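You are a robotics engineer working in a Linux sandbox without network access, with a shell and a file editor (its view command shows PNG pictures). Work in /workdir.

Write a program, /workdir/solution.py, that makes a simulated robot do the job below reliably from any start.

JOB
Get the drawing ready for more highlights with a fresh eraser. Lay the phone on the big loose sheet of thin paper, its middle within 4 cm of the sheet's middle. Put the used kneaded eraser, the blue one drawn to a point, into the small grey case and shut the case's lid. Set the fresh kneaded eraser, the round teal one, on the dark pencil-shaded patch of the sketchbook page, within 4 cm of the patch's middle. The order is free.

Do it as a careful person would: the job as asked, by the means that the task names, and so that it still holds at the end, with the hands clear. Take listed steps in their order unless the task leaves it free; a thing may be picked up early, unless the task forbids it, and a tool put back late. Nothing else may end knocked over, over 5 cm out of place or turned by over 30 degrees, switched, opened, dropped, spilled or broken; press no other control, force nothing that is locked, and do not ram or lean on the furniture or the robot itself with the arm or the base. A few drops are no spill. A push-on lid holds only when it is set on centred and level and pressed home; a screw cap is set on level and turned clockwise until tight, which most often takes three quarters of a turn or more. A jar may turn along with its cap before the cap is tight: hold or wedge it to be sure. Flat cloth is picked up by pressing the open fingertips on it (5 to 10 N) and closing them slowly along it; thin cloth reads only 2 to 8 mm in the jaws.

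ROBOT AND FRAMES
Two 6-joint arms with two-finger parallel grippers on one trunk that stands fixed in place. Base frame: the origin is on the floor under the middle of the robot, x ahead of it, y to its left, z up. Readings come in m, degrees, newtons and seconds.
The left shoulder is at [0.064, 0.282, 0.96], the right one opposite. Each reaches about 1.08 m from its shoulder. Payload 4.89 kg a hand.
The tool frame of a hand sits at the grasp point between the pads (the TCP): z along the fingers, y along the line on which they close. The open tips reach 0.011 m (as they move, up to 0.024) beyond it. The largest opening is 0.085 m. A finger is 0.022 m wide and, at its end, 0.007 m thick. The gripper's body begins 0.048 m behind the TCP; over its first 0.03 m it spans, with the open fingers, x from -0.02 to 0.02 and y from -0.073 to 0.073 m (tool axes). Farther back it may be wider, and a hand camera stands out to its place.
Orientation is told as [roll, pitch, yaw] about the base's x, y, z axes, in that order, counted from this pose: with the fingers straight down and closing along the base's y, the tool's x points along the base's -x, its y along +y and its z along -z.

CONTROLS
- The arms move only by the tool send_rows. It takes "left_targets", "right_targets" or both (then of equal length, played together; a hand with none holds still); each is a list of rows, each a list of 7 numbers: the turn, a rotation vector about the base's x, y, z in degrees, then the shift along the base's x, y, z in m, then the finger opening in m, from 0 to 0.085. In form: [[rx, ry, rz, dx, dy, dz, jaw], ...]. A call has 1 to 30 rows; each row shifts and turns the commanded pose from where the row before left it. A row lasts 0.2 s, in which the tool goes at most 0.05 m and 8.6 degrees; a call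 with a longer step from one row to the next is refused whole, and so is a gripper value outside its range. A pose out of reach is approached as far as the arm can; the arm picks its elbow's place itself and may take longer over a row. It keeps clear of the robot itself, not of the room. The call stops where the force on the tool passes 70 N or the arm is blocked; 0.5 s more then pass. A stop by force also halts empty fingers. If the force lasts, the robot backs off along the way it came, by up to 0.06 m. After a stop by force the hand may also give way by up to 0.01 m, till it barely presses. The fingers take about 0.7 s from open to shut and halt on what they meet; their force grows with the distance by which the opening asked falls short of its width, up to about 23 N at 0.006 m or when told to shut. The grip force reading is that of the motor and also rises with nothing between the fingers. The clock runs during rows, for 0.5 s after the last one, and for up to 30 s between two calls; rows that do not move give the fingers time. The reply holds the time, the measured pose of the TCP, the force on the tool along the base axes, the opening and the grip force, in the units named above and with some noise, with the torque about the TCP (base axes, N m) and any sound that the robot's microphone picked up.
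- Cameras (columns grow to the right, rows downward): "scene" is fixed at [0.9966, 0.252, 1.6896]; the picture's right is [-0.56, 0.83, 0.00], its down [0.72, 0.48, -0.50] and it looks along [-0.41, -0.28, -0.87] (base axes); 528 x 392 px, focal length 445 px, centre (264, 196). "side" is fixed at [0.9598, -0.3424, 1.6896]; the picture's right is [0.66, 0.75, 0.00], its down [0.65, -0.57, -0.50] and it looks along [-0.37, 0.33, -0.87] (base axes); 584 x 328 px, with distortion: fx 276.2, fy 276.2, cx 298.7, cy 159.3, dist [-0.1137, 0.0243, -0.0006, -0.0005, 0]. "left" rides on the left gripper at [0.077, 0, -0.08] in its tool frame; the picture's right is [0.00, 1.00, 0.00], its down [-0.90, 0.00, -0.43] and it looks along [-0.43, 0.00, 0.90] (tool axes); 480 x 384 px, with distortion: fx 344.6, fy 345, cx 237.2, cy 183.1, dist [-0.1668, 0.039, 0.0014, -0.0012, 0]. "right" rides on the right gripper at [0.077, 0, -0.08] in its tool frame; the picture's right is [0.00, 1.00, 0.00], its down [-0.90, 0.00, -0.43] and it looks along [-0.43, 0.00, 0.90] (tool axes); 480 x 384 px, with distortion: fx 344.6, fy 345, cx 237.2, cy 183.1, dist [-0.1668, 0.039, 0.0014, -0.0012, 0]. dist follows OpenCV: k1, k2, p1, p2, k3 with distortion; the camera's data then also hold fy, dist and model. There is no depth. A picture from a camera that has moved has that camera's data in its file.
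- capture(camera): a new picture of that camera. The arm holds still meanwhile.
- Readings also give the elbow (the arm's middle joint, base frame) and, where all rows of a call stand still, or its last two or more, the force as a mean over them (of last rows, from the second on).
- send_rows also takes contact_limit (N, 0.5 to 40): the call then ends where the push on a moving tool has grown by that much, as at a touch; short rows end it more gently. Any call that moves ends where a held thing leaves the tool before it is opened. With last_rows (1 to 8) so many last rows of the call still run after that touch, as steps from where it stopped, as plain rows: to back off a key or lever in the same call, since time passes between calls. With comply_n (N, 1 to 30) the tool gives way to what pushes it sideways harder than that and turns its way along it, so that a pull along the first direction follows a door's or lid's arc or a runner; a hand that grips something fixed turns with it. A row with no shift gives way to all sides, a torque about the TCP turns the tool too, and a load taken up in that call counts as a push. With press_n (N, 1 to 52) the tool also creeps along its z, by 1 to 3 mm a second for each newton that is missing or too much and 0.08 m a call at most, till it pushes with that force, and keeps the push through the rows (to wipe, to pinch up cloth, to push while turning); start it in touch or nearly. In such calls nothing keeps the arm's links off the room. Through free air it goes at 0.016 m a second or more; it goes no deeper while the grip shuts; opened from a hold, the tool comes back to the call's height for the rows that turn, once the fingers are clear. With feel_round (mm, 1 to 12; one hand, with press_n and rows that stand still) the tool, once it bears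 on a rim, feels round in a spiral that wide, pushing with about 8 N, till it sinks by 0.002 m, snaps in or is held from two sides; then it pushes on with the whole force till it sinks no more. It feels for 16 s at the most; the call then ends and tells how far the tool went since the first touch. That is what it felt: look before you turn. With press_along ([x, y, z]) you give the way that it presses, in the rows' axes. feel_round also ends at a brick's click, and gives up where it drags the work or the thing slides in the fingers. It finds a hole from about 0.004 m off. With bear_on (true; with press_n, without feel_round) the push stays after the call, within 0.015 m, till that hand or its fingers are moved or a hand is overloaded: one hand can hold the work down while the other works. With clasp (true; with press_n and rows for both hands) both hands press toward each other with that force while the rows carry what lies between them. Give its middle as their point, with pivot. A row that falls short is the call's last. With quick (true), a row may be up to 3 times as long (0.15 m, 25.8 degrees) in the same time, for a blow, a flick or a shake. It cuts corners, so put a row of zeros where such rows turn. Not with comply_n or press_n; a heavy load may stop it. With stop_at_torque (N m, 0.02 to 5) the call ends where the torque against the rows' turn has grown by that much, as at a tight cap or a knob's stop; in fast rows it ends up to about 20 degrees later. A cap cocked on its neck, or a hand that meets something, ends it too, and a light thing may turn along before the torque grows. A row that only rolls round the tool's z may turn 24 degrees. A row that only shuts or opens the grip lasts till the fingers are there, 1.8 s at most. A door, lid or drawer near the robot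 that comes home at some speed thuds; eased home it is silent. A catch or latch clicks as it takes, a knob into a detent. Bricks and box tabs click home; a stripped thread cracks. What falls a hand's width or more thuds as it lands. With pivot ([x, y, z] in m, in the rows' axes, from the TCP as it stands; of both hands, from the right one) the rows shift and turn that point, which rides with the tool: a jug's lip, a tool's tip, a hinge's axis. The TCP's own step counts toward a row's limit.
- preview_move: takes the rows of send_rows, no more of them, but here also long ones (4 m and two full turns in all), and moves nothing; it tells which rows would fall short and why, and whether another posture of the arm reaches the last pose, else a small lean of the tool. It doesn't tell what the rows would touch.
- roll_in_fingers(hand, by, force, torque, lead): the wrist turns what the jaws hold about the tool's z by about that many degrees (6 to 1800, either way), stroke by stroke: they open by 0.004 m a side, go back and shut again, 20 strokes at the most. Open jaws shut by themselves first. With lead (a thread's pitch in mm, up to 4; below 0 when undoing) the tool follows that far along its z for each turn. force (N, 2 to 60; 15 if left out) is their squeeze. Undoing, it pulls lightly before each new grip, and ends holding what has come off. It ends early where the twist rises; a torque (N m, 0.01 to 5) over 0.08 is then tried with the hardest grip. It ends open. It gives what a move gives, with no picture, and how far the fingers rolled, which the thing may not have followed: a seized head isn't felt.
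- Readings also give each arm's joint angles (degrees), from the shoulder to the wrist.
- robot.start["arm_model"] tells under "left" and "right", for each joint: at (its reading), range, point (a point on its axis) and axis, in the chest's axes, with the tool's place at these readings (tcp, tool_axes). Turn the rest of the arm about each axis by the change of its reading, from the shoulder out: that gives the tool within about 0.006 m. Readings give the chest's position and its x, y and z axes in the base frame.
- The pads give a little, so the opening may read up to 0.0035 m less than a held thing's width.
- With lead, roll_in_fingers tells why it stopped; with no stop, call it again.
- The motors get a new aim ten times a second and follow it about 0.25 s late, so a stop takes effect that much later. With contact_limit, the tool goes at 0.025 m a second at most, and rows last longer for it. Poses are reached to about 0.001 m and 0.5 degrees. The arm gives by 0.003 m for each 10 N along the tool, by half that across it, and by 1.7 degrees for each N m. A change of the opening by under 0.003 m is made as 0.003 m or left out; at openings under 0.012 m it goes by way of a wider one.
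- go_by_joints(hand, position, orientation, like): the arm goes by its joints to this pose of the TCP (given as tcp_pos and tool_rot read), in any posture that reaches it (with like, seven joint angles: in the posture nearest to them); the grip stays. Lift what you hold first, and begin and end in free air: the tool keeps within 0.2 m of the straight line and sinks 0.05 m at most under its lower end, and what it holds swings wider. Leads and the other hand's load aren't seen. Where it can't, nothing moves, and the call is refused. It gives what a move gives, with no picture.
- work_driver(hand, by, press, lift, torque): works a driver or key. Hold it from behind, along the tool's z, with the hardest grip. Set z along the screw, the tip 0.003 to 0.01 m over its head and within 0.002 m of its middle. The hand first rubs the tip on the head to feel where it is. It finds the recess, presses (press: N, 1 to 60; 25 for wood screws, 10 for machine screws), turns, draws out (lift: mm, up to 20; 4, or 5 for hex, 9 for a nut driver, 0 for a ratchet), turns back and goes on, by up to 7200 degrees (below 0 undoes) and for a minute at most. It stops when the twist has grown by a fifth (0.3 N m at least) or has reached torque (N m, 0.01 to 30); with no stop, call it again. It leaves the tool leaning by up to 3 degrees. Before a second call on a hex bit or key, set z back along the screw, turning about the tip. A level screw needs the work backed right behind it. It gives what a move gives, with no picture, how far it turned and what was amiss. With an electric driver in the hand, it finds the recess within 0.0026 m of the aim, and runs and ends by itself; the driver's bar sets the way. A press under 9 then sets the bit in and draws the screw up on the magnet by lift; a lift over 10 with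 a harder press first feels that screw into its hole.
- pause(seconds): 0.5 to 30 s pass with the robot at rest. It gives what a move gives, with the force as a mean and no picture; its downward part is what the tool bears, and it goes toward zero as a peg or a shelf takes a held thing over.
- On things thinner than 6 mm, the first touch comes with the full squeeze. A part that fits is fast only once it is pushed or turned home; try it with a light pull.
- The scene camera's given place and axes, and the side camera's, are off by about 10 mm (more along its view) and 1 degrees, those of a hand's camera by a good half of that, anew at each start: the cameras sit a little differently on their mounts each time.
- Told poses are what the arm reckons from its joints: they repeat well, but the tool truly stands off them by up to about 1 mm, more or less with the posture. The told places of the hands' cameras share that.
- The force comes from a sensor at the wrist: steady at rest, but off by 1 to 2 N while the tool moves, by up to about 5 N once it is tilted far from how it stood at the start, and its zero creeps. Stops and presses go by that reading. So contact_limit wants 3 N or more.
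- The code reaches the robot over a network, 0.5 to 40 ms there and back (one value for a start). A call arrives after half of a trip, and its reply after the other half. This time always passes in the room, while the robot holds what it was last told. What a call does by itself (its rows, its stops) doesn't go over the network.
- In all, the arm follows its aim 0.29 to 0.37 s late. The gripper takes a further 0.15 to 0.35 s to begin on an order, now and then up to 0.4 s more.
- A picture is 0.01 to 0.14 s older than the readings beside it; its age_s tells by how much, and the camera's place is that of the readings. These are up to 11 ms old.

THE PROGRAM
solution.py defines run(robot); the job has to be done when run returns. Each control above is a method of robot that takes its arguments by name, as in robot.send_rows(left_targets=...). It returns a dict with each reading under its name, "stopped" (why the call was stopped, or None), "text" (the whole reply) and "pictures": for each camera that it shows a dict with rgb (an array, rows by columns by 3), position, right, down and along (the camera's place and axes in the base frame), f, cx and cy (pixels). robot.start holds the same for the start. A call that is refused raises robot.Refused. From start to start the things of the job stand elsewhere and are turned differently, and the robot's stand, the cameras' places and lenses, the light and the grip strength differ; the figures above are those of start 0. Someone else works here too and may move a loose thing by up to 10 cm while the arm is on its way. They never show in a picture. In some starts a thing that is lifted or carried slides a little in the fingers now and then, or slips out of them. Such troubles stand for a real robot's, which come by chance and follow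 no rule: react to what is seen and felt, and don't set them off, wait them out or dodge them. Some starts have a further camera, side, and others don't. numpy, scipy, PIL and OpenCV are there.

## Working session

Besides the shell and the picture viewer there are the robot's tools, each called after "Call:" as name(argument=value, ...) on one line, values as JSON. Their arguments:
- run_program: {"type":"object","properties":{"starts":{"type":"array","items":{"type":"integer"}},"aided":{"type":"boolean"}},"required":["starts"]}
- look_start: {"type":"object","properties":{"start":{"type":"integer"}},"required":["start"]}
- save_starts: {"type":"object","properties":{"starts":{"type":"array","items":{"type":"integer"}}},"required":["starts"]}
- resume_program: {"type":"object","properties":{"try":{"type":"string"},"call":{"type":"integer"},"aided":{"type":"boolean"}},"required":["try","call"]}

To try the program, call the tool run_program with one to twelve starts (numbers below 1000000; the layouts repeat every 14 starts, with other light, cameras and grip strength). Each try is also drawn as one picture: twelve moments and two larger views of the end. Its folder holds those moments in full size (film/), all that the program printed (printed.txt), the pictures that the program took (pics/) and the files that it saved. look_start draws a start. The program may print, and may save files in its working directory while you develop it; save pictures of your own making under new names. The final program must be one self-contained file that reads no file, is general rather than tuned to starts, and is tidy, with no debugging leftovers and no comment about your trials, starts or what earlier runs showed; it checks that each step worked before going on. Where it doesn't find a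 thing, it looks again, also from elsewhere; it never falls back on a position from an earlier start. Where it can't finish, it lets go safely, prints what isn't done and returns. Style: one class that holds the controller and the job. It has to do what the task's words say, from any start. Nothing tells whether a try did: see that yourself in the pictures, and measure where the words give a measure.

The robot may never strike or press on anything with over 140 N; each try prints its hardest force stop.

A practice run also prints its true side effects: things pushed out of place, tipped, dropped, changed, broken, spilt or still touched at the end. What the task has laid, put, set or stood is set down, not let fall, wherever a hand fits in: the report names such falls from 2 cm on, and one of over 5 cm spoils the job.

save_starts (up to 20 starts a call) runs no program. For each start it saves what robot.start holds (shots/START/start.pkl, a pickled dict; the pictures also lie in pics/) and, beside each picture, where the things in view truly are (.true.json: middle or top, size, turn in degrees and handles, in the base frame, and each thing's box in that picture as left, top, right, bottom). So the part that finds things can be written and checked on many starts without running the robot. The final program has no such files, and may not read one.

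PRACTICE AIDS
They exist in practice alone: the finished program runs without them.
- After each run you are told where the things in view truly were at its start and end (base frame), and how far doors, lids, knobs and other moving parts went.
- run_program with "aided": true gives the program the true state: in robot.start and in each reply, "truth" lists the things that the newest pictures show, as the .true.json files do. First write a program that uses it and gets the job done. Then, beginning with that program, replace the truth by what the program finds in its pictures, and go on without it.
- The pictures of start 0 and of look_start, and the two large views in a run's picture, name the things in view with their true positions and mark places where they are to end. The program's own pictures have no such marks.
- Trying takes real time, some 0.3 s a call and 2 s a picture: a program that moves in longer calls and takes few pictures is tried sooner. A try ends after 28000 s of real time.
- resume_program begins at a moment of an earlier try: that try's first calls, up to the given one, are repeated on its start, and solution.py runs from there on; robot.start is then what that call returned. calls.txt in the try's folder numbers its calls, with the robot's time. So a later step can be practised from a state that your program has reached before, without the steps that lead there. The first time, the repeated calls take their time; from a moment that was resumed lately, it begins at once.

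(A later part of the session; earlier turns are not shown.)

Call:
run_program(starts=[101,102,103,104,105,106,107,108], aided=true)

```text
start 101: the program ran to its end; ended at 191 s after 137 calls; force stops 0; side effects: none; picture: runs/015_start101/film.png
truly, at the start (base frame, m): mobile phone middle [0.699, -0.084, 0.771], turned -91.0 degrees; sketchbook middle [0.814, -0.101, 0.763], turned -91.0 degrees; pointed kneaded eraser middle [0.695, -0.216, 0.772]; eraser case middle [0.473, -0.111, 0.773], turned 159.0 degrees; eraser case lid middle [0.458, -0.15, 0.812], turned to 120.0 degrees (shut 0.0, open 120.0); round kneaded eraser middle [0.896, 0.178, 0.769]; plain ear cup middle [0.63, 0.199, 0.801], turned to 0.0 degrees (shut 0.0, open 95.0); headphones power key middle [0.702, 0.211, 0.831], slid to -0.0 (shut 0.0, open 0.001); white eraser chip middle [0.666, 0.152, 0.762], turned -90.0 degrees; folding headphones middle [0.668, 0.212, 0.784], turned -90.0 degrees; keyed ear cup middle [0.722, 0.22, 0.8], turned to 0.0 degrees (shut 0.0, open 95.0); phone volume key middle [0.738, -0.124, 0.771], slid to -0.0 (shut 0.0, open 0.001); thin paper sheet middle [0.81, -0.045, 0.765], its own corners [[0.605, 0.108, 0.764], [0.585, -0.168, 0.765], [1.022, -0.199, 0.765], [1.014, 0.08, 0.765]], 100% lying open
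truly, at the end (base frame, m): mobile phone middle [0.812, -0.045, 0.771], turned -91.0 degrees; sketchbook middle [0.814, -0.101, 0.763], turned -91.0 degrees; pointed kneaded eraser middle [0.473, -0.112, 0.77]; eraser case middle [0.473, -0.111, 0.773], turned 159.0 degrees; eraser case lid middle [0.474, -0.109, 0.787], turned to -0.0 degrees (shut 0.0, open 120.0); round kneaded eraser middle [0.702, -0.219, 0.775]
truly, parts that move: eraser case lid turns from 0 (shut) to 120 (open) degrees: 120 at the start, -0 to 120 on the way, -0 at the end; plain ear cup turns from 0 (shut) to 95 (open) degrees: 0 at the start, 0 to 0 on the way, 0 at the end; headphones power key slides from 0 (shut) to 1 (open) mm: -0 at the start, -0 to -0 on the way, -0 at the end; keyed ear cup turns from 0 (shut) to 95 (open) degrees: 0 at the start, 0 to 0 on the way, 0 at the end; phone volume key slides from 0 (shut) to 1 (open) mm: -0 at the start, -0 to -0 on the way, -0 at the end; phone power key slides from 0 (shut) to 1 (open) mm: -0 at the start, -0 to -0 on the way, -0 at the end
All done.

start 102: the program ran to its end; ended at 191 s after 135 calls; force stops 0; side effects: none; picture: runs/015_start102/film.png
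truly, at the start (base frame, m): mobile phone middle [0.649, -0.084, 0.771], turned -91.0 degrees; sketchbook middle [0.764, -0.101, 0.763], turned -91.0 degrees; pointed kneaded eraser middle [0.645, -0.216, 0.772]; eraser case middle [0.372, 0.009, 0.773], turned 24.0 degrees; eraser case lid middle [0.355, 0.047, 0.812], turned to 120.0 degrees (shut 0.0, open 120.0); round kneaded eraser middle [0.846, 0.178, 0.769]; headphones power key middle [0.652, 0.211, 0.831], slid to -0.0 (shut 0.0, open 0.001); plain ear cup middle [0.58, 0.199, 0.801], turned to 0.0 degrees (shut 0.0, open 95.0); folding headphones middle [0.618, 0.212, 0.784], turned -90.0 degrees; keyed ear cup middle [0.672, 0.22, 0.8], turned to 0.0 degrees (shut 0.0, open 95.0); white eraser chip middle [0.616, 0.152, 0.762], turned -90.0 degrees; phone power key middle [0.66, -0.123, 0.771], slid to -0.0 (shut 0.0, open 0.001); phone volume key middle [0.688, -0.124, 0.771], slid to -0.0 (shut 0.0, open 0.001); thin paper sheet middle [0.76, -0.045, 0.765], its own corners [[0.555, 0.108, 0.764], [0.535, -0.168, 0.765], [0.972, -0.199, 0.765], [0.964, 0.08, 0.765]], 100% lying open; clear wrapper middle [0.852, 0.183, 0.761], its own corners [[0.836, 0.202, 0.76], [0.827, 0.164, 0.76], [0.869, 0.165, 0.761], [0.874, 0.206, 0.762]], 100% lying open; plain wooden pencil middle [0.889, 0.124, 0.763], turned 175.0 degrees
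truly, at the end (base frame, m): mobile phone middle [0.763, -0.045, 0.771], turned -91.0 degrees; sketchbook middle [0.764, -0.101, 0.763], turned -91.0 degrees; pointed kneaded eraser middle [0.373, 0.009, 0.77]; eraser case middle [0.372, 0.008, 0.773], turned 24.0 degrees; eraser case lid middle [0.373, 0.006, 0.787], turned to -0.0 degrees (shut 0.0, open 120.0); round kneaded eraser middle [0.652, -0.218, 0.774]; folding headphones middle [0.618, 0.212, 0.784], turned -90.0 degrees; plain ear cup middle [0.58, 0.199, 0.801], turned to 0.0 degrees (shut 0.0, open 95.0)
truly, parts that move: eraser case lid turns from 0 (shut) to 120 (open) degrees: 120 at the start, -0 to 120 on the way, -0 at the end; headphones power key slides from 0 (shut) to 1 (open) mm: -0 at the start, -0 to -0 on the way, -0 at the end; plain ear cup turns from 0 (shut) to 95 (open) degrees: 0 at the start, 0 to 0 on the way, 0 at the end; keyed ear cup turns from 0 (shut) to 95 (open) degrees: 0 at the start, 0 to 0 on the way, 0 at the end; phone power key slides from 0 (shut) to 1 (open) mm: -0 at the start, -0 to -0 on the way, -0 at the end; phone volume key slides from 0 (shut) to 1 (open) mm: -0 at the start, -0 to -0 on the way, -0 at the end
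All done.

start 103: the program ran to its end; ended at 186 s after 134 calls; force stops 0; side effects: none; picture: runs/015_start103/film.png
truly, at the start (base frame, m): mobile phone middle [0.649, -0.084, 0.771], turned -91.0 degrees; sketchbook middle [0.764, -0.101, 0.763], turned -91.0 degrees; pointed kneaded eraser middle [0.645, -0.216, 0.772]; eraser case middle [0.363, 0.15, 0.773], turned -10.0 degrees; eraser case lid middle [0.37, 0.191, 0.812], turned to 120.0 degrees (shut 0.0, open 120.0); round kneaded eraser middle [0.846, 0.178, 0.769]; phone volume key middle [0.688, -0.124, 0.771], slid to -0.0 (shut 0.0, open 0.001); headphones power key middle [0.652, 0.211, 0.831], slid to -0.0 (shut 0.0, open 0.001); phone power key middle [0.66, -0.123, 0.771], slid to -0.0 (shut 0.0, open 0.001); plain ear cup middle [0.58, 0.199, 0.801], turned to 0.0 degrees (shut 0.0, open 95.0); folding headphones middle [0.618, 0.212, 0.784], turned -90.0 degrees; keyed ear cup middle [0.672, 0.22, 0.8], turned to 0.0 degrees (shut 0.0, open 95.0); thin paper sheet middle [0.76, -0.045, 0.765], its own corners [[0.555, 0.108, 0.764], [0.535, -0.168, 0.765], [0.972, -0.199, 0.765], [0.964, 0.08, 0.765]], 100% lying open; pencil shaving middle [0.923, -0.285, 0.761], turned -90.0 degrees; clear wrapper middle [0.852, 0.183, 0.761], its own corners [[0.836, 0.202, 0.76], [0.827, 0.164, 0.76], [0.869, 0.165, 0.761], [0.874, 0.206, 0.762]], 100% lying open; wooden tool tray middle [0.85, 0.53, 0.769], turned -90.0 degrees
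truly, at the end (base frame, m): mobile phone middle [0.762, -0.046, 0.771], turned -91.0 degrees; sketchbook middle [0.764, -0.101, 0.763], turned -91.0 degrees; pointed kneaded eraser middle [0.363, 0.148, 0.77]; eraser case middle [0.363, 0.149, 0.773], turned -10.0 degrees; eraser case lid middle [0.362, 0.147, 0.787], turned to -0.0 degrees (shut 0.0, open 120.0); round kneaded eraser middle [0.65, -0.218, 0.774]; folding headphones middle [0.618, 0.212, 0.784], turned -90.0 degrees; plain ear cup middle [0.58, 0.199, 0.801], turned to 0.0 degrees (shut 0.0, open 95.0)
truly, parts that move: eraser case lid turns from 0 (shut) to 120 (open) degrees: 120 at the start, -0 to 120 on the way, -0 at the end; phone volume key slides from 0 (shut) to 1 (open) mm: -0 at the start, -0 to -0 on the way, -0 at the end; headphones power key slides from 0 (shut) to 1 (open) mm: -0 at the start, -0 to -0 on the way, -0 at the end; phone power key slides from 0 (shut) to 1 (open) mm: -0 at the start, -0 to -0 on the way, -0 at the end; plain ear cup turns from 0 (shut) to 95 (open) degrees: 0 at the start, 0 to 0 on the way, 0 at the end; keyed ear cup turns from 0 (shut) to 95 (open) degrees: 0 at the start, 0 to 0 on the way, 0 at the end
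All done.

start 104: the program ran to its end; ended at 193 s after 141 calls; force stops 0; side effects: none; picture: runs/015_start104/film.png
truly, at the start (base frame, m): mobile phone middle [0.683, -0.009, 0.771], turned 177.0 degrees; sketchbook middle [0.661, -0.123, 0.763], turned 177.0 degrees; pointed kneaded eraser middle [0.551, 0.0, 0.772]; eraser case middle [0.25, -0.072, 0.773], turned 43.0 degrees; eraser case lid middle [0.221, -0.041, 0.812], turned to 120.0 degrees (shut 0.0, open 120.0); round kneaded eraser middle [0.846, 0.179, 0.769]; headphones power key middle [0.652, 0.211, 0.831], slid to -0.0 (shut 0.0, open 0.001); plain ear cup middle [0.58, 0.199, 0.801], turned to 0.0 degrees (shut 0.0, open 95.0); folding headphones middle [0.618, 0.212, 0.784], turned -90.0 degrees; keyed ear cup middle [0.672, 0.221, 0.8], turned to 0.0 degrees (shut 0.0, open 95.0); sketchbook cover middle [0.628, -0.552, 0.755], turned to -2.0 degrees (shut 180.0, open 0.0); white eraser chip middle [0.616, 0.152, 0.762], turned -90.0 degrees; phone volume key middle [0.642, -0.046, 0.771], slid to -0.0 (shut 0.0, open 0.001); thin paper sheet middle [0.717, -0.122, 0.765], its own corners [[0.879, 0.078, 0.764], [0.603, 0.108, 0.765], [0.555, -0.328, 0.765], [0.834, -0.33, 0.765]], 100% lying open
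truly, at the end (base frame, m): mobile phone middle [0.716, -0.125, 0.771], turned 177.0 degrees; sketchbook middle [0.661, -0.123, 0.763], turned 177.0 degrees; pointed kneaded eraser middle [0.251, -0.072, 0.769]; eraser case middle [0.25, -0.072, 0.773], turned 43.0 degrees; eraser case lid middle [0.252, -0.074, 0.787], turned to -0.0 degrees (shut 0.0, open 120.0); round kneaded eraser middle [0.55, -0.005, 0.775]; sketchbook cover middle [0.628, -0.552, 0.755], turned to -2.0 degrees (shut 180.0, open 0.0); folding headphones middle [0.618, 0.212, 0.784], turned -90.0 degrees; plain ear cup middle [0.58, 0.199, 0.801], turned to 0.0 degrees (shut 0.0, open 95.0)
truly, parts that move: eraser case lid turns from 0 (shut) to 120 (open) degrees: 120 at the start, -0 to 120 on the way, -0 at the end; headphones power key slides from 0 (shut) to 1 (open) mm: -0 at the start, -0 to -0 on the way, -0 at the end; plain ear cup turns from 0 (shut) to 95 (open) degrees: 0 at the start, 0 to 0 on the way, 0 at the end; keyed ear cup turns from 0 (shut) to 95 (open) degrees: 0 at the start, 0 to 0 on the way, 0 at the end; sketchbook cover turns from 180 (shut) to 0 (open) degrees: -2 at the start, -2 to -2 on the way, -2 at the end; phone volume key slides from 0 (shut) to 1 (open) mm: -0 at the start, -0 to -0 on the way, -0 at the end; phone power key slides from 0 (shut) to 1 (open) mm: -0 at the start, -0 to -0 on the way, -0 at the end
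Setback: the phone is not between the fingers
All done.

start 105: the program ran to its end; ended at 195 s after 135 calls; force stops 0; side effects: none; picture: runs/015_start105/film.png
truly, at the start (base frame, m): mobile phone middle [0.699, -0.084, 0.771], turned -91.0 degrees; sketchbook middle [0.814, -0.101, 0.763], turned -91.0 degrees; pointed kneaded eraser middle [0.695, -0.216, 0.772]; eraser case middle [0.352, 0.109, 0.773], turned -159.0 degrees; eraser case lid middle [0.367, 0.07, 0.812], turned to 120.0 degrees (shut 0.0, open 120.0); round kneaded eraser middle [0.896, 0.178, 0.769]; plain ear cup middle [0.63, 0.199, 0.801], turned to 0.0 degrees (shut 0.0, open 95.0); headphones power key middle [0.702, 0.211, 0.831], slid to -0.0 (shut 0.0, open 0.001); folding headphones middle [0.668, 0.212, 0.784], turned -90.0 degrees; keyed ear cup middle [0.722, 0.22, 0.8], turned to 0.0 degrees (shut 0.0, open 95.0); thin paper sheet middle [0.81, -0.045, 0.765], its own corners [[0.605, 0.108, 0.764], [0.585, -0.168, 0.765], [1.022, -0.199, 0.765], [1.014, 0.08, 0.765]], 100% lying open; clear wrapper middle [0.902, 0.183, 0.761], its own corners [[0.886, 0.202, 0.76], [0.877, 0.164, 0.76], [0.919, 0.165, 0.761], [0.924, 0.206, 0.762]], 100% lying open
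truly, at the end (base frame, m): mobile phone middle [0.8, -0.048, 0.771], turned -92.0 degrees; sketchbook middle [0.814, -0.101, 0.763], turned -91.0 degrees; pointed kneaded eraser middle [0.351, 0.11, 0.769]; eraser case middle [0.352, 0.11, 0.773], turned -159.0 degrees; eraser case lid middle [0.351, 0.112, 0.787], turned to -0.0 degrees (shut 0.0, open 120.0); round kneaded eraser middle [0.703, -0.218, 0.775]
truly, parts that move: eraser case lid turns from 0 (shut) to 120 (open) degrees: 120 at the start, -0 to 120 on the way, -0 at the end; plain ear cup turns from 0 (shut) to 95 (open) degrees: 0 at the start, 0 to 0 on the way, 0 at the end; headphones power key slides from 0 (shut) to 1 (open) mm: -0 at the start, -0 to -0 on the way, -0 at the end; keyed ear cup turns from 0 (shut) to 95 (open) degrees: 0 at the start, 0 to 0 on the way, 0 at the end; phone power key slides from 0 (shut) to 1 (open) mm: -0 at the start, -0 to -0 on the way, -0 at the end; phone volume key slides from 0 (shut) to 1 (open) mm: -0 at the start, -0 to -0 on the way, -0 at the end
Setback: stopped in row 14 (right hand): the held thing left the tool; the commanded pose is now the measured one
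All done.

start 106: the program ran to its end; ended at 197 s after 136 calls; force stops 0; side effects: none; picture: runs/015_start106/film.png
truly, at the start (base frame, m): mobile phone middle [0.699, -0.084, 0.771], turned -91.0 degrees; sketchbook middle [0.814, -0.101, 0.763], turned -91.0 degrees; pointed kneaded eraser middle [0.695, -0.216, 0.772]; eraser case middle [0.476, 0.096, 0.773], turned 177.0 degrees; eraser case lid middle [0.474, 0.054, 0.812], turned to 120.0 degrees (shut 0.0, open 120.0); round kneaded eraser middle [0.896, 0.178, 0.769]; plain ear cup middle [0.63, 0.199, 0.801], turned to 0.0 degrees (shut 0.0, open 95.0); headphones power key middle [0.702, 0.211, 0.831], slid to -0.0 (shut 0.0, open 0.001); folding headphones middle [0.668, 0.212, 0.784], turned -90.0 degrees; keyed ear cup middle [0.722, 0.22, 0.8], turned to 0.0 degrees (shut 0.0, open 95.0); thin paper sheet middle [0.81, -0.045, 0.765], its own corners [[0.605, 0.108, 0.764], [0.585, -0.168, 0.765], [1.022, -0.199, 0.765], [1.014, 0.08, 0.765]], 100% lying open; clear wrapper middle [0.902, 0.183, 0.761], its own corners [[0.886, 0.202, 0.76], [0.877, 0.164, 0.76], [0.919, 0.165, 0.761], [0.924, 0.206, 0.762]], 100% lying open
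truly, at the end (base frame, m): mobile phone middle [0.813, -0.046, 0.771], turned -91.0 degrees; sketchbook middle [0.814, -0.101, 0.763], turned -91.0 degrees; pointed kneaded eraser middle [0.476, 0.095, 0.769]; eraser case middle [0.476, 0.096, 0.773], turned 177.0 degrees; eraser case lid middle [0.476, 0.099, 0.787], turned to -0.0 degrees (shut 0.0, open 120.0); round kneaded eraser middle [0.701, -0.219, 0.775]
truly, parts that move: eraser case lid turns from 0 (shut) to 120 (open) degrees: 120 at the start, -0 to 120 on the way, -0 at the end; plain ear cup turns from 0 (shut) to 95 (open) degrees: 0 at the start, 0 to 0 on the way, 0 at the end; headphones power key slides from 0 (shut) to 1 (open) mm: -0 at the start, -0 to -0 on the way, -0 at the end; keyed ear cup turns from 0 (shut) to 95 (open) degrees: 0 at the start, 0 to 0 on the way, 0 at the end; phone power key slides from 0 (shut) to 1 (open) mm: -0 at the start, -0 to -0 on the way, -0 at the end; phone volume key slides from 0 (shut) to 1 (open) mm: -0 at the start, -0 to -0 on the way, -0 at the end
All done.

start 107: the program ran to its end; ended at 200 s after 135 calls; force stops 0; side effects: none; picture: runs/015_start107/film.png
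truly, at the start (base frame, m): mobile phone middle [0.649, -0.034, 0.771], turned -91.0 degrees; sketchbook middle [0.764, -0.051, 0.763], turned -91.0 degrees; pointed kneaded eraser middle [0.645, -0.166, 0.772]; eraser case middle [0.281, -0.158, 0.773], turned 143.0 degrees; eraser case lid middle [0.256, -0.192, 0.812], turned to 120.0 degrees (shut 0.0, open 120.0); round kneaded eraser middle [0.846, 0.228, 0.769]; plain ear cup middle [0.58, 0.249, 0.801], turned to 0.0 degrees (shut 0.0, open 95.0); headphones power key middle [0.652, 0.261, 0.831], slid to -0.0 (shut 0.0, open 0.001); white eraser chip middle [0.616, 0.202, 0.762], turned -90.0 degrees; folding headphones middle [0.618, 0.262, 0.784], turned -90.0 degrees; keyed ear cup middle [0.672, 0.27, 0.8], turned to 0.0 degrees (shut 0.0, open 95.0); phone power key middle [0.66, -0.073, 0.771], slid to -0.0 (shut 0.0, open 0.001); phone volume key middle [0.688, -0.074, 0.771], slid to -0.0 (shut 0.0, open 0.001); thin paper sheet middle [0.76, 0.005, 0.765], its own corners [[0.555, 0.158, 0.764], [0.535, -0.118, 0.765], [0.972, -0.149, 0.765], [0.964, 0.13, 0.765]], 100% lying open; clear wrapper middle [0.852, 0.233, 0.761], its own corners [[0.836, 0.252, 0.76], [0.827, 0.214, 0.76], [0.869, 0.215, 0.761], [0.874, 0.256, 0.762]], 100% lying open; plain wooden pencil middle [0.889, 0.174, 0.763], turned 175.0 degrees
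truly, at the end (base frame, m): mobile phone middle [0.763, 0.006, 0.771], turned -91.0 degrees; sketchbook middle [0.764, -0.051, 0.763], turned -91.0 degrees; pointed kneaded eraser middle [0.282, -0.156, 0.769]; eraser case middle [0.282, -0.157, 0.773], turned 143.0 degrees; eraser case lid middle [0.283, -0.155, 0.787], turned to -0.0 degrees (shut 0.0, open 120.0); round kneaded eraser middle [0.652, -0.167, 0.775]; folding headphones middle [0.618, 0.262, 0.784], turned -90.0 degrees; plain ear cup middle [0.58, 0.249, 0.801], turned to 0.0 degrees (shut 0.0, open 95.0); keyed ear cup middle [0.672, 0.27, 0.8], turned to 0.0 degrees (shut 0.0, open 95.0)
truly, parts that move: eraser case lid turns from 0 (shut) to 120 (open) degrees: 120 at the start, -0 to 120 on the way, -0 at the end; plain ear cup turns from 0 (shut) to 95 (open) degrees: 0 at the start, 0 to 0 on the way, 0 at the end; headphones power key slides from 0 (shut) to 1 (open) mm: -0 at the start, -0 to -0 on the way, -0 at the end; keyed ear cup turns from 0 (shut) to 95 (open) degrees: 0 at the start, 0 to 0 on the way, 0 at the end; phone power key slides from 0 (shut) to 1 (open) mm: -0 at the start, -0 to -0 on the way, -0 at the end; phone volume key slides from 0 (shut) to 1 (open) mm: -0 at the start, -0 to -0 on the way, -0 at the end
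All done.

start 108: the program ran to its end; ended at 231 s after 154 calls; force stops 0; side effects: none; picture: runs/015_start108/film.png
truly, at the start (base frame, m): mobile phone middle [0.699, -0.084, 0.771], turned -91.0 degrees; sketchbook middle [0.814, -0.101, 0.763], turned -91.0 degrees; pointed kneaded eraser middle [0.695, -0.216, 0.772]; eraser case middle [0.456, 0.223, 0.773], turned -174.0 degrees; eraser case lid middle [0.461, 0.181, 0.812], turned to 120.0 degrees (shut 0.0, open 120.0); round kneaded eraser middle [0.896, 0.179, 0.769]; headphones power key middle [0.702, 0.211, 0.831], slid to -0.0 (shut 0.0, open 0.001); folding headphones middle [0.668, 0.212, 0.784], turned -90.0 degrees; plain ear cup middle [0.63, 0.199, 0.801], turned to 0.0 degrees (shut 0.0, open 95.0); keyed ear cup middle [0.722, 0.221, 0.8], turned to 0.0 degrees (shut 0.0, open 95.0); white eraser chip middle [0.666, 0.152, 0.762], turned -90.0 degrees; wooden tool tray middle [0.9, 0.53, 0.769], turned -90.0 degrees; white block eraser middle [0.875, 0.57, 0.77], turned -84.0 degrees; thin blending stump middle [0.912, 0.53, 0.768], turned -90.0 degrees; thin paper sheet middle [0.81, -0.045, 0.765], its own corners [[0.604, 0.109, 0.764], [0.585, -0.168, 0.765], [1.022, -0.199, 0.765], [1.014, 0.08, 0.765]], 100% lying open; clear wrapper middle [0.902, 0.183, 0.761], its own corners [[0.886, 0.202, 0.76], [0.877, 0.164, 0.76], [0.919, 0.165, 0.761], [0.923, 0.206, 0.762]], 100% lying open
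truly, at the end (base frame, m): mobile phone middle [0.813, -0.045, 0.771], turned -91.0 degrees; sketchbook middle [0.814, -0.101, 0.763], turned -91.0 degrees; pointed kneaded eraser middle [0.456, 0.222, 0.77]; eraser case middle [0.456, 0.223, 0.773], turned -174.0 degrees; eraser case lid middle [0.456, 0.226, 0.787], turned to -0.0 degrees (shut 0.0, open 120.0); round kneaded eraser middle [0.703, -0.219, 0.774]
truly, parts that move: eraser case lid turns from 0 (shut) to 120 (open) degrees: 120 at the start, -0 to 120 on the way, -0 at the end; headphones power key slides from 0 (shut) to 1 (open) mm: -0 at the start, -0 to -0 on the way, -0 at the end; plain ear cup turns from 0 (shut) to 95 (open) degrees: 0 at the start, 0 to 0 on the way, 0 at the end; keyed ear cup turns from 0 (shut) to 95 (open) degrees: 0 at the start, 0 to 0 on the way, 0 at the end; phone power key slides from 0 (shut) to 1 (open) mm: -0 at the start, -0 to -0 on the way, -0 at the end; phone volume key slides from 0 (shut) to 1 (open) mm: -0 at the start, -0 to -0 on the way, -0 at the end
Setback: stopped in row 7 (right hand): the held thing left the tool; the commanded pose is now the measured one
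All done.
```

```bash
cd /workdir; ls; ls dev runs; wc -l dev/core.py; cat dev/mk.sh; cat dev/lg.py
```

```text
data
dev
pics
runs
shots
solution.py
start0
dev:
a.png
b.png
base.py
core.py
debug.py
ed.py
geo.py
ld.py
lg.py
mk.sh
mont.py
o.png
p1.py
p2.py
p3.py
pm.py
scene_a.png
scene_b.png
scene_c.png
t_1.py
t_2.py
t_3.py
t_4.py
t_5.py
t_6.py
t_7.py
t_b.py
t_c.py
t_f.py
t_l.py
t_n.py
t_s.py
t_v.py
z.png

runs:
002_start5
003_start6
004_start5
005_start5
006_start5
007_start5
008_start19
009_start33
011_start0
011_start13
011_start21
011_start24
011_start6
011_start9
012_start5
012_start9
013_start5
013_start9
014_start0
014_start13
014_start2
014_start21
014_start6
014_start9
015_start101
015_start102
015_start103
015_start104
015_start105
015_start106
015_start107
015_start108
985 dev/core.py
#!/bin/sh
# mk.sh [d] : build solution.py (d = with development log)
cd /workdir/dev
if [ "$1" = d ]; then cat core.py debug.py > ../solution.py; else cp core.py ../solution.py; fi
python3 -m py_compile ../solution.py && rm -rf ../__pycache__ && echo built $1
import sys,glob,re
pat=sys.argv[2] if len(sys.argv)>2 else 'TROUBLE|HEARD|feel|held|way|grip|cpu'
for f in sorted(glob.glob(f'/workdir/runs/{sys.argv[1]}/log.txt')):
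    print('##',f.split('/')[-2])
    for l in open(f):
        if re.search(pat,l): print(l.rstrip()[:int(sys.argv[3]) if len(sys.argv)>3 else 170])
```

```bash
cd /workdir; sed -n 1,480p dev/core.py
```

```text
"""Shuts the used eraser in its case, lays the phone on the loose sheet and sets the fresh eraser on the shaded patch.

Lengths are in metres and angles in degrees. A hand's pose is [x, y, z, lean about x, lean about y, yaw];
a thing's pose is [x, y, yaw], and the case's has the angle of its lid as a fourth number.
"""
import cv2
import numpy as np
from scipy.optimize import least_squares
from scipy.spatial.transform import Rotation

# The robot.
HANDS = ("left", "right")
FINGERS_DOWN = np.diag([-1.0, 1.0, -1.0])
CAMERA_PLACE = np.array([0.077, 0.0, -0.08])
CAMERA_SIGHT = np.array([-0.43, 0.0, 0.903])
WIDE_OPEN = 0.085
MOST_ROWS = 30
REST = {"left": np.array([0.45, 0.55, 1.05, 0, 0, 0]), "right": np.array([0.45, -0.55, 1.05, 0, 0, 0])}

# Heights of the fingertips over the table: above all that stands on it, and just above the low things.
HIGH = 0.088
LOW = 0.043

# The things.
TABLE = 0.76
PAPER = 0.005
SHEET = (0.438, 0.277)
PATCH = np.array([(-0.096, -0.028), (0.099, -0.028), (0.095, -0.010), (0.085, 0.008), (0.069, 0.024),
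                  (0.051, 0.035), (0.035, 0.040), (-0.053, 0.040), (-0.069, 0.022), (-0.084, 0.002)])
PHONE = (0.161, 0.0775, 0.012)
CASE = (0.063, 0.053, 0.026)
CASE_INSIDE = np.array([0.058, 0.048])
HINGE = np.array([0.027, 0.027])
LID_LENGTH = 0.0585
LID_OPEN = 120.0
HEADPHONES_RADIUS = 0.1

# For each eraser: the range of its tint and its least blueness; its usual tint, length and width, and their
# spread; the opening with which the fingers come round it, and the one from which they begin to squeeze.
ERASERS = {
    "used eraser": {"tints": (0.18, 0.55), "blue": -0.3, "usual": (0.26, 0.044, 0.023),
                    "spread": (0.03, 0.005, 0.004), "opening": 0.045, "squeeze": 0.018},
    "fresh eraser": {"tints": (0.31, 0.9), "blue": -0.58, "usual": (0.45, 0.031, 0.026),
                     "spread": (0.05, 0.004, 0.004), "opening": 0.05, "squeeze": 0.027},
}
# The share of its outline that a picture must bear out before a thing counts as seen.
LEAST_FIT = {"sheet": 0.65, "patch": 0.75, "phone": 0.5, "case": 0.62}
# From how far a thing is looked at.
VIEW_RANGE = {"sheet": 0.45, "patch": 0.3, "phone": 0.25, "case": 0.24, "used eraser": 0.22, "fresh eraser": 0.22}
WORK_AREA = (np.array([0.6, 0.0]), 0.42)
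ATTEMPTS = 6


class DrawingJob:
    """The controller of both arms, the reading of their cameras, and the job."""

    def __init__(self, robot):
        self.robot = robot
        self.state = dict(robot.start)
        chest, axes = np.array(robot.start["chest position"]), np.array(robot.start["chest axes"])
        arms = robot.start["arm_model"]
        self.foot = {hand: (chest + arms[hand]["point"][0] @ axes)[:2] for hand in HANDS}
        self.yaw_senses = {hand: np.round(arms[hand]["axis"])[:, 2] * [1, 0, 0, 0, 0, 0, 1] for hand in HANDS}
        self.jaw = {hand: WIDE_OPEN for hand in HANDS}
        self.hand = "right"
        self.load = None
        self.taken_from = None
        self.mount = {hand: np.zeros(6) for hand in HANDS}
        self.white = {}
        self.table = TABLE
        self.surveys = 0
        self.view = None
        self.where = {}
        self.doubted = {}
        self.headphones = None
        self.stowed = False
        self.lid_pushed = False
        self.lid_pressed = False

    # ---------------------------------------------------------------- geometry

    @staticmethod
    def turn(yaw, size=3):
        return Rotation.from_euler("z", yaw, degrees=True).as_matrix()[:size, :size]

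    @staticmethod
    def nearest(angle, near, period=360):
        """The angle, give or take whole periods, that lies closest to another."""
        return near + (angle - near + period / 2) % period - period / 2

    @staticmethod
    def apart(a, b):
        return float(np.linalg.norm(np.asarray(a)[:2] - np.asarray(b)[:2]))

    @staticmethod
    def tip_reach(opening):
        """How far the fingertips stand beyond the TCP at this opening."""
        return 0.011 + 0.0575 * (np.sqrt(1 - (0.643 - (WIDE_OPEN - opening) / 0.115) ** 2) - 0.766)

    def tool_axes(self, pose):
        lean = Rotation.from_rotvec([pose[3], pose[4], 0], degrees=True).as_matrix()
        return lean @ self.turn(pose[5]) @ FINGERS_DOWN

    def pose(self, hand=None):
        """The measured pose of a hand, its yaw counted on as far as the wrist has rolled."""
        hand = hand or self.hand
        axes = Rotation.from_euler("xyz", self.state[f"{hand}_tool_rot"], degrees=True).as_matrix()
        swing = np.cross([0, 0, 1], axes[:, 2])
        lean = swing * np.arccos(min(axes[2, 2], 1)) / max(np.linalg.norm(swing), 1e-9)
        level = Rotation.from_rotvec(lean).as_matrix().T @ axes
        rolled = self.yaw_senses[hand] @ self.state[f"{hand}_joint angles"]
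        yaw = self.nearest(np.degrees(np.arctan2(level[1, 0], level[0, 0])), rolled)
        return np.r_[self.state[f"{hand}_tcp_pos"], np.degrees(lean[:2]), yaw]

    def tip_height(self, pose):
        """The height over the table of the lowest corner of the working hand's fingertips."""
        opening = self.jaw[self.hand]
        up = self.tool_axes(pose)[2]
        drop = -up[2] * self.tip_reach(opening) + abs(up[0]) * 0.011 + abs(up[1]) * (opening / 2 + 0.007)
        return pose[2] - drop - self.table

    def at_height(self, pose, height):
        return pose + [0, 0, height - self.tip_height(pose), 0, 0, 0]

    def bearing(self, point):
        """The direction in which the working arm stretches to a point."""
        x, y = np.asarray(point)[:2] - self.foot[self.hand]
        return np.degrees(np.arctan2(y, x))

    def aimed(self, spot, distance, yaw, pitch):
        """The pose of a hand whose camera looks at a spot on the table."""
        pose = np.r_[0, 0, 0, self.turn(yaw, 2) @ [0, pitch], yaw]
        pose[:3] = np.r_[spot[:2], self.table] - self.tool_axes(pose) @ (CAMERA_SIGHT * distance + CAMERA_PLACE)
        return pose

    # ------------------------------------------------------------------ motion

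    def rows(self, hand, path, step, swing=7.0):
        poses = [self.pose(hand)]
        for goal in path:
            gap = goal - poses[-1]
            count = int(np.ceil(max(np.linalg.norm(gap[:3]) / step, np.linalg.norm(gap[3:]) / swing, 1)))
            poses.extend(np.linspace(poses[-1], goal, count + 1)[1:])
        turns = [Rotation.from_matrix(self.tool_axes(b) @ self.tool_axes(a).T) for a, b in zip(poses, poses[1:])]
        return [np.r_[turn.as_rotvec(degrees=True), shift[:3], self.jaw[hand]].tolist()
                for turn, shift in zip(turns, np.diff(poses, axis=0))]

    def send(self, rows, rest=0, **options):
        """Plays each hand's rows and then some still ones. Returns why the robot stopped, if it did."""
        count = max(map(len, rows.values())) + rest
        rows = {hand: own + [[0.0] * 6 + [self.jaw[hand]]] * (count - len(own)) for hand, own in rows.items()}
        for first in range(0, count, MOST_ROWS):
            targets = {f"{hand}_targets": own[first:first + MOST_ROWS] for hand, own in rows.items()}
            self.state.update(self.robot.send_rows(**targets, **options))
            if self.state["stopped"]:
                break
        return self.state["stopped"]

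    def travel(self, paths, step=0.04):
        """Moves hands along their paths through free air and checks that they arrive."""
        stopped = self.send({hand: self.rows(hand, path, step) for hand, path in paths.items()}, rest=2)
        if stopped:
            raise RuntimeError(stopped)
        for hand, path in paths.items():
            if np.linalg.norm(self.pose(hand)[:3] - path[-1][:3]) > 0.006:
                raise RuntimeError(f"the {hand} hand fell short of its goal")

    def move(self, *path, step=0.04):
        self.travel({self.hand: path}, step)

    def feel(self, *path, force=3.0, step=0.003):
        """Moves the working hand slowly until it touches something. Returns whether it did."""
        return bool(self.send({self.hand: self.rows(self.hand, path, step)}, contact_limit=force))

    def grip(self, opening):
        self.jaw[self.hand] = float(opening)
        self.send({self.hand: []}, rest=4)

    def rise(self, height=HIGH, step=0.02):
        if self.tip_height(self.pose()) < height - 0.003:
            self.move(self.at_height(self.pose(), height), step=step)

    def reachable(self, *path):
        reply = self.robot.preview_move(**{f"{self.hand}_targets": self.rows(self.hand, path, 0.12, 30)})
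        return f"{self.hand} hand would fall short" not in reply

    def upright(self, spot, yaw):
        """A pose over a spot, leaning outward no more than the arm's reach demands."""
        outward = self.turn(self.bearing(spot), 2)
        for lean in range(0, 31, 5):
            pose = self.at_height(np.r_[spot[:2], 0, outward @ [0, -lean], yaw], HIGH)
            beyond = pose + np.r_[outward @ [0.015, 0], 0, 0, 0, 0]
            if self.reachable(beyond, self.at_height(beyond, 0)):
                return pose
        raise RuntimeError("the place is out of reach")

    def route(self, start, goal, room):
        """Points on a short way over the table that keeps this much room from the headphones."""
        offsets = np.linspace(-0.2, 0.2, 11)
        bends = [(start[:2] + goal[:2]) / 2 + [x, y] for x in offsets for y in offsets]
        count = int(self.apart(start, goal) / 0.05) + 1

        def way(bend):
            return np.vstack([np.linspace(start[:2], bend, count + 1), np.linspace(bend, goal[:2], count + 1)[1:]])

        def cost(points):
            length = np.sum(np.diff(points, axis=0) ** 2) * count
            if self.headphones is None:
                return length
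            overlap = HEADPHONES_RADIUS + room - np.linalg.norm(points - self.headphones, axis=1)
            return length + 20 * np.mean(np.maximum(overlap, 0))

        points = min(map(way, bends), key=cost)
        return np.c_[points, np.linspace(start[2:], goal[2:], len(points))][1:]

    def park(self):
        self.rise()
        self.jaw[self.hand] = WIDE_OPEN
        if np.linalg.norm(self.pose()[:3] - REST[self.hand][:3]) > 0.01:
            self.move(REST[self.hand])

    def choose_hand(self, *names):
        """Keeps to the working hand unless these things lie too far out for it."""
        def strain(hand):
            far = max((self.apart(self.foot[hand], self.where[name]) for name in names if name in self.where), default=0)
            return max(far, 0.87), hand != self.hand

        best = min(HANDS, key=strain)
        if best != self.hand:
            self.park()
            self.hand = best

    # ----------------------------------------------------------------- cameras

    def capture(self, hand):
        picture = self.robot.capture(camera=hand)["pictures"][hand]
        axes = np.array([picture[key] for key in ("right", "down", "along")], float).T
        lens = [[picture["f"], 0, picture["cx"]], [0, picture.get("fy", picture["f"]), picture["cy"]], [0, 0, 1]]
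        return {"hand": hand, "rgb": picture["rgb"].astype(np.float32), "place": np.array(picture["position"], float),
                "axes": Rotation.from_matrix(axes).as_matrix(), "lens": np.array(lens, float),
                "dist": np.array(picture.get("dist", np.zeros(5)), float),
                "pose": self.pose(hand), "opening": self.state[f"{hand}_width"], "load": self.load}

    def look(self):
        self.view = self.develop(self.capture(self.hand))
        return self.view

    def look_at(self, spot, distance, yaw):
        """Looks at a spot from as nearly overhead as the working arm can."""
        self.rise()
        if not self.load:
            self.jaw[self.hand] = WIDE_OPEN
        choices = [(yaw, 20), (yaw, 8)] + [(self.bearing(spot), pitch) for pitch in (20, 8, -4, -16, -28)]
        for choice in choices:
            pose = self.aimed(spot, distance, *choice)
            pose = self.at_height(pose, max(self.tip_height(pose), HIGH))
            if self.reachable(pose):
                self.move(pose)
                break
        return self.look()

    def look_with_both(self, poses):
        self.travel({hand: [poses[hand]] for hand in HANDS})
        return [self.capture(hand) for hand in HANDS]

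    def camera(self, view, mount=None):
        """The camera's place and axes, corrected for how it sits on its mount."""
        mount = self.mount[view["hand"]] if mount is None else mount
        return view["place"] + view["axes"] @ mount[3:], view["axes"] @ Rotation.from_rotvec(mount[:3]).as_matrix()

    def project(self, view, points):
        place, axes = self.camera(view)
        local = (np.asarray(points) - place) @ axes
        depth = np.maximum(local[..., 2], 1e-3)
        x, y = np.clip(local[..., 0] / depth, -2, 2), np.clip(local[..., 1] / depth, -2, 2)
        k1, k2, p1, p2, k3 = view["dist"]
        r2 = x * x + y * y
        gain = 1 + r2 * (k1 + r2 * (k2 + r2 * k3))
        u = x * gain + 2 * p1 * x * y + p2 * (r2 + 2 * x * x)
        v = y * gain + p1 * (r2 + 2 * y * y) + 2 * p2 * x * y
        lens = view["lens"]
        return np.stack([lens[0, 0] * u + lens[0, 2], lens[1, 1] * v + lens[1, 2]], -1)

    @staticmethod
    def rays(view, pixels):
        flat = cv2.undistortPointsIter(np.asarray(pixels, float).reshape(-1, 1, 2), view["lens"], view["dist"],
                                       None, None, (cv2.TERM_CRITERIA_COUNT, 20, 0)).reshape(-1, 2)
        return np.c_[flat, np.ones(len(flat))]

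    @staticmethod
    def on_level(camera, rays, z):
        """Where a camera's rays meet a level plane."""
        place, axes = camera
        ways = rays @ axes.T
        return place[:2] + ways[:, :2] * ((z - place[2]) / ways[:, 2:])

    @staticmethod
    def sample(image, pixels):
        pixels = pixels.astype(np.float32)
        return cv2.remap(image, pixels[..., 0], pixels[..., 1], cv2.INTER_LINEAR, borderValue=0)

    def plan_view(self, view, image, centre, cells, cell, z):
        """An image as a level plane would show it from straight above: x along the columns, y along the rows."""
        steps = np.arange(-cells, cells + 1) * cell
        x, y = np.meshgrid(centre[0] + steps, centre[1] + steps)
        return self.sample(image, self.project(view, np.stack([x, y, np.full_like(x, z)], -1)))

    def develop(self, view):
        """Adds to a view its balanced colours, its lightness, where it shows cloth, and what the hand leaves free."""
        colour = (cv2.GaussianBlur(view["rgb"], (0, 0), 0.8) + 2) / self.white[view["hand"]]
        view["colour"] = colour
        view["light"] = np.log(colour.max(2) + 0.04)
        view["cloth"] = np.clip((0.76 - colour[..., 2] / colour[..., :2].max(2)) / 0.2, 0, 1)
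        y, z = view["opening"] / 2, self.tip_reach(view["opening"])
        finger = [(0.012, y - 0.001, z), (0.012, y + 0.008, z), (0.009, y + 0.015, z - 0.005),
                  (0.012, y - 0.001, z - 0.04), (0.012, y + 0.015, z - 0.04)]
        linkage = [(0.02, y, z - 0.038), (0.02, y + 0.015, z - 0.038), (0.015, y + 0.033, z - 0.047),
                   (0.015, 0.072, -0.055), (0.02, 0.7 * y, -0.045)]
        eraser = [(0.027, 0, z), (0.02, 0.011, z + 0.003), (0.02, 0.011, z - 0.013), (0.027, 0, z - 0.008)]
        view["between"] = self.unhidden(view, [finger, linkage])
        view["free"] = view["between"] * self.unhidden(view, [eraser] if view["load"] in ERASERS else [])
        return view

    def unhidden(self, view, parts):
        """The mask of a picture without its border and without these parts of the hand, mirrored in x and y."""
        free = np.zeros(view["rgb"].shape[:2], np.uint8)
        free[2:-2, 2:-2] = 1
        axes = self.tool_axes(view["pose"])
        for part in parts:
            for side in (-1, 1):
                corners = np.vstack([np.array(part) * [end, side, 1] for end in (-1, 1)])
                pixels = self.project(view, view["pose"][:3] + corners @ axes.T)
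                cv2.fillConvexPoly(free, cv2.convexHull(pixels.round().astype(np.int32)), 0)
        return cv2.erode(free, np.ones((5, 5), np.uint8)).astype(np.float32)

    # ------------------------------------------------------------- calibration

    def calibrate(self):
        """Finds how each hand's camera sits on its mount, and the table's height, from the tablecloth's pattern."""
        for shift in (0.0, 0.07):
            spots = {"left": np.array([0.42 + shift, 0.42]), "right": np.array([0.42, shift - 0.1])}
            views = []
            for yaw, pitch, distance in ((0, 10, 0.32), (15, 10, 0.32), (55, -8, 0.3),
                                         (95, 18, 0.3), (-30, 20, 0.28), (-75, 0, 0.3)):
                views += self.look_with_both({"left": self.aimed(spots["left"], distance, -yaw, pitch),
                                              "right": self.aimed(spots["right"], distance, yaw + 20, pitch)})
            agreed = [self.fit_mount([view for view in views if view["hand"] == hand], spots[hand]) for hand in HANDS]
            if all(agreed):
                return
        raise RuntimeError("the cameras could not be calibrated")

    def fit_mount(self, views, centre):
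        """Adjusts a camera's mount until its views of the cloth agree. Returns whether they do."""
        hand = views[0]["hand"]
        usual, spread = np.r_[np.zeros(6), TABLE], np.array([0.01] * 3 + [0.006] * 3 + [0.01])
        self.mount[hand] = np.zeros(6)

        def gaps(guess):
            cameras = [self.camera(view, guess[:6]) for view in views]
            return np.concatenate([
                (self.on_level(cameras[i], first, guess[6]) - self.on_level(cameras[j], second, guess[6])).ravel()
                * 0.6 / (cameras[i][0][2] + cameras[j][0][2] - 2 * guess[6]) for i, j, first, second in matches])

        def misfit(guess):
            gap = gaps(guess) / 0.0003
            return np.r_[np.sign(gap) * np.sqrt(np.log1p(gap * gap) / 20), (guess - usual) / spread]

        rounds = [([(i, j) for i in range(j)], 6) for j in range(1, len(views))]
        rounds.append(([(i, j) for j in range(len(views)) for i in range(j)], 3))
        matches = []
        for number, (pairs, reach) in enumerate(rounds, 1):
            maps = [self.cloth_map(view, centre) for view in views]
            if number == len(rounds):
                matches = []
            for i, j in pairs:
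                spots = self.match_cloth(maps[i], maps[j], reach) + np.tile(centre, 2)
                if len(spots) >= 8:
                    level = np.full(len(spots), self.table)
                    matches.append((i, j, self.rays(views[i], self.project(views[i], np.c_[spots[:, :2], level])),
                                    self.rays(views[j], self.project(views[j], np.c_[spots[:, 2:], level]))))
            if matches:
                best = least_squares(misfit, np.r_[self.mount[hand], self.table], x_scale=spread).x
                self.mount[hand], self.table = best[:6], best[6]
        return len(matches) >= 8 and np.median(abs(gaps(best))) < 0.0005

    def cloth_map(self, view, centre):
        """The cloth's pattern from above, a millimetre to the pixel, and where nothing but cloth is near."""
        red, green, blue = cv2.split(cv2.GaussianBlur(view["rgb"], (0, 0), 0.7))
        cloth = (blue < 0.55 * red) & (red > 25) & (red > 0.95 * green)
        layers = np.dstack([np.log(green + 0.5 * red + 8), cloth.astype(np.float32)])
        light, cloth = cv2.split(self.plan_view(view, layers, centre, 260, 0.001, self.table))
        return cv2.GaussianBlur(light, (0, 0), 1) - cv2.GaussianBlur(light, (0, 0), 4), cv2.blur(cloth, (37, 37)) >= 0.9

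    @staticmethod
    def match_cloth(first, second, reach, half=14):
        """Rows of x, y in one cloth map and x, y in another, from their middles, that show the same spot."""
        size, wide = len(first[0]), half + reach
        found = []
        for row in range(wide + 1, size - wide - 1, 20):
            for col in range(wide + 1, size - wide - 1, 20):
                if not (first[1][row, col] and second[1][row, col]):
                    continue
                score = cv2.matchTemplate(second[0][row - wide:row + wide + 1, col - wide:col + wide + 1],
                                          first[0][row - half:row + half + 1, col - half:col + half + 1],
                                          cv2.TM_CCOEFF_NORMED)
                y, x = np.unravel_index(score.argmax(), score.shape)
                if score[y, x] < 0.8 or not (0 < y < 2 * reach and 0 < x < 2 * reach):
                    continue
                peak = score[y - 1:y + 2, x - 1:x + 2]
                twist = (peak[2, 2] + peak[0, 0] - peak[2, 0] - peak[0, 2]) / 4
                curve = np.array([[peak[1] @ [1, -2, 1], twist], [twist, peak[:, 1] @ [1, -2, 1]]])
                if np.linalg.eigvalsh(curve)[1] < -0.03:
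                    fine = np.linalg.solve(curve, [(peak[1, 0] - peak[1, 2]) / 2, (peak[0, 1] - peak[2, 1]) / 2])
                    found.append([col, row, col + x - reach + fine[0], row + y - reach + fine[1]])
        return (np.array(found).reshape(-1, 4) - size // 2) * 0.001

    # ------------------------------------------------- things of a known shape

    @staticmethod
    def slab(length, width, corner, heights):
        """The corners of a box with rounded upright edges, a ring of twelve at each height."""
        angles = np.radians([90 * quarter + part for quarter in range(4) for part in (0, 45, 90)])
        signs = np.repeat([(1, 1), (-1, 1), (-1, -1), (1, -1)], 3, axis=0)
        ring = signs * [length / 2 - corner, width / 2 - corner] + corner * np.c_[np.cos(angles), np.sin(angles)]
        return np.vstack([np.c_[ring, np.full(12, z)] for z in heights])

    def solids(self, name, pose):
        """The convex parts of a thing at a pose, each as its corners."""
        if name == "sheet":
            parts = [self.slab(*SHEET, 0.001, [PAPER])]
        elif name == "patch":
            parts = [np.c_[PATCH, np.full(len(PATCH), PAPER)]]
        elif name == "phone":
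            parts = [self.slab(*PHONE[:2], 0.009, [PAPER + 0.002, PAPER + 0.01])]
        else:
            lid = [(x, *(HINGE + self.turn(-pose[3], 2) @ [-along, across]))
                   for x in (-0.031, 0.031) for along in (0.001, LID_LENGTH) for across in (-0.001, 0.001)]
            hinge = self.slab(0.04, 0.003, 0.0005, [-0.001, 0.001]) + [0, *HINGE]
            parts = [self.slab(*CASE[:2], 0.005, [0.001, CASE[2]]), np.array(lid), hinge]
        return [part @ self.turn(pose[2]).T + [pose[0], pose[1], self.table] for part in parts]

    @staticmethod
    def evidence(name, light_in, light_out, cloth_in, cloth_out):
        """How well, from 0 to 1, what shows inside and outside an edge suits this thing."""
        step = light_out - light_in
        if name == "phone":
            return np.clip(step / 0.6, 0, 1)
        if name == "patch":
            return np.clip(step / 0.35, 0, 1) * (1 - cloth_in) * (1 - cloth_out)
        if name == "sheet":
            return np.maximum(cloth_out, np.clip(step / 0.09, 0, 1)) * (1 - cloth_in) * (light_in > -0.9)
        return np.maximum(cloth_out, 0.6 * np.clip(abs(step) / 0.3, 0, 1)) * (1 - cloth_in) * (light_in > -1.9)

    def edge_marks(self, name, lid):
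        """Rows of x, y, z and outward direction along the level edges of a thing at the origin."""
        parts = self.solids(name, (0, 0, 0, lid))
        rings = [parts[0][:12], parts[0][12:]] if name == "case" else [parts[0][-12:]]
        edges = [edge for ring in rings for edge in zip(ring, np.roll(ring, -1, 0))]
        if name == "case" and lid > 90:
            edges.append(parts[1][[6, 2]])
        marks = []
        for a, b in edges:
            count = round(np.linalg.norm(b - a) / {"sheet": 0.03, "case": 0.011}.get(name, 0.014))
            outward = np.degrees(np.arctan2(a[0] - b[0], b[1] - a[1]))
            marks += [(*(a + (b - a) * (k + 0.5) / count), outward) for k in range(count)]
        return np.array(marks)

    def edge_maps(self, name, views, centre, cells, cell, z):
        """For sixteen directions, a plan of the evidence for an edge of the thing that faces that way."""
        gap = {"sheet": 2.0, "patch": 1.7, "phone": 1.3, "case": 1.5}[name]
        size = 2 * cells + 1
        total, seen = np.zeros((2, 16, size, size), np.float32)
        for view in views:
            layers = np.dstack([view["light"], view["cloth"], view["free"]])
            plan = cv2.GaussianBlur(self.plan_view(view, layers, centre, cells, cell, z), (0, 0), 0.6)
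            beside = [cv2.warpAffine(plan, np.c_[np.eye(2), self.turn(22.5 * k, 2) @ [-gap, 0]], (size, size))
                      for k in range(16)]
            for k in range(16):
                outer, inner = beside[k], beside[k - 8]
                shown = np.minimum(outer[..., 2], inner[..., 2]) > 0.98
```

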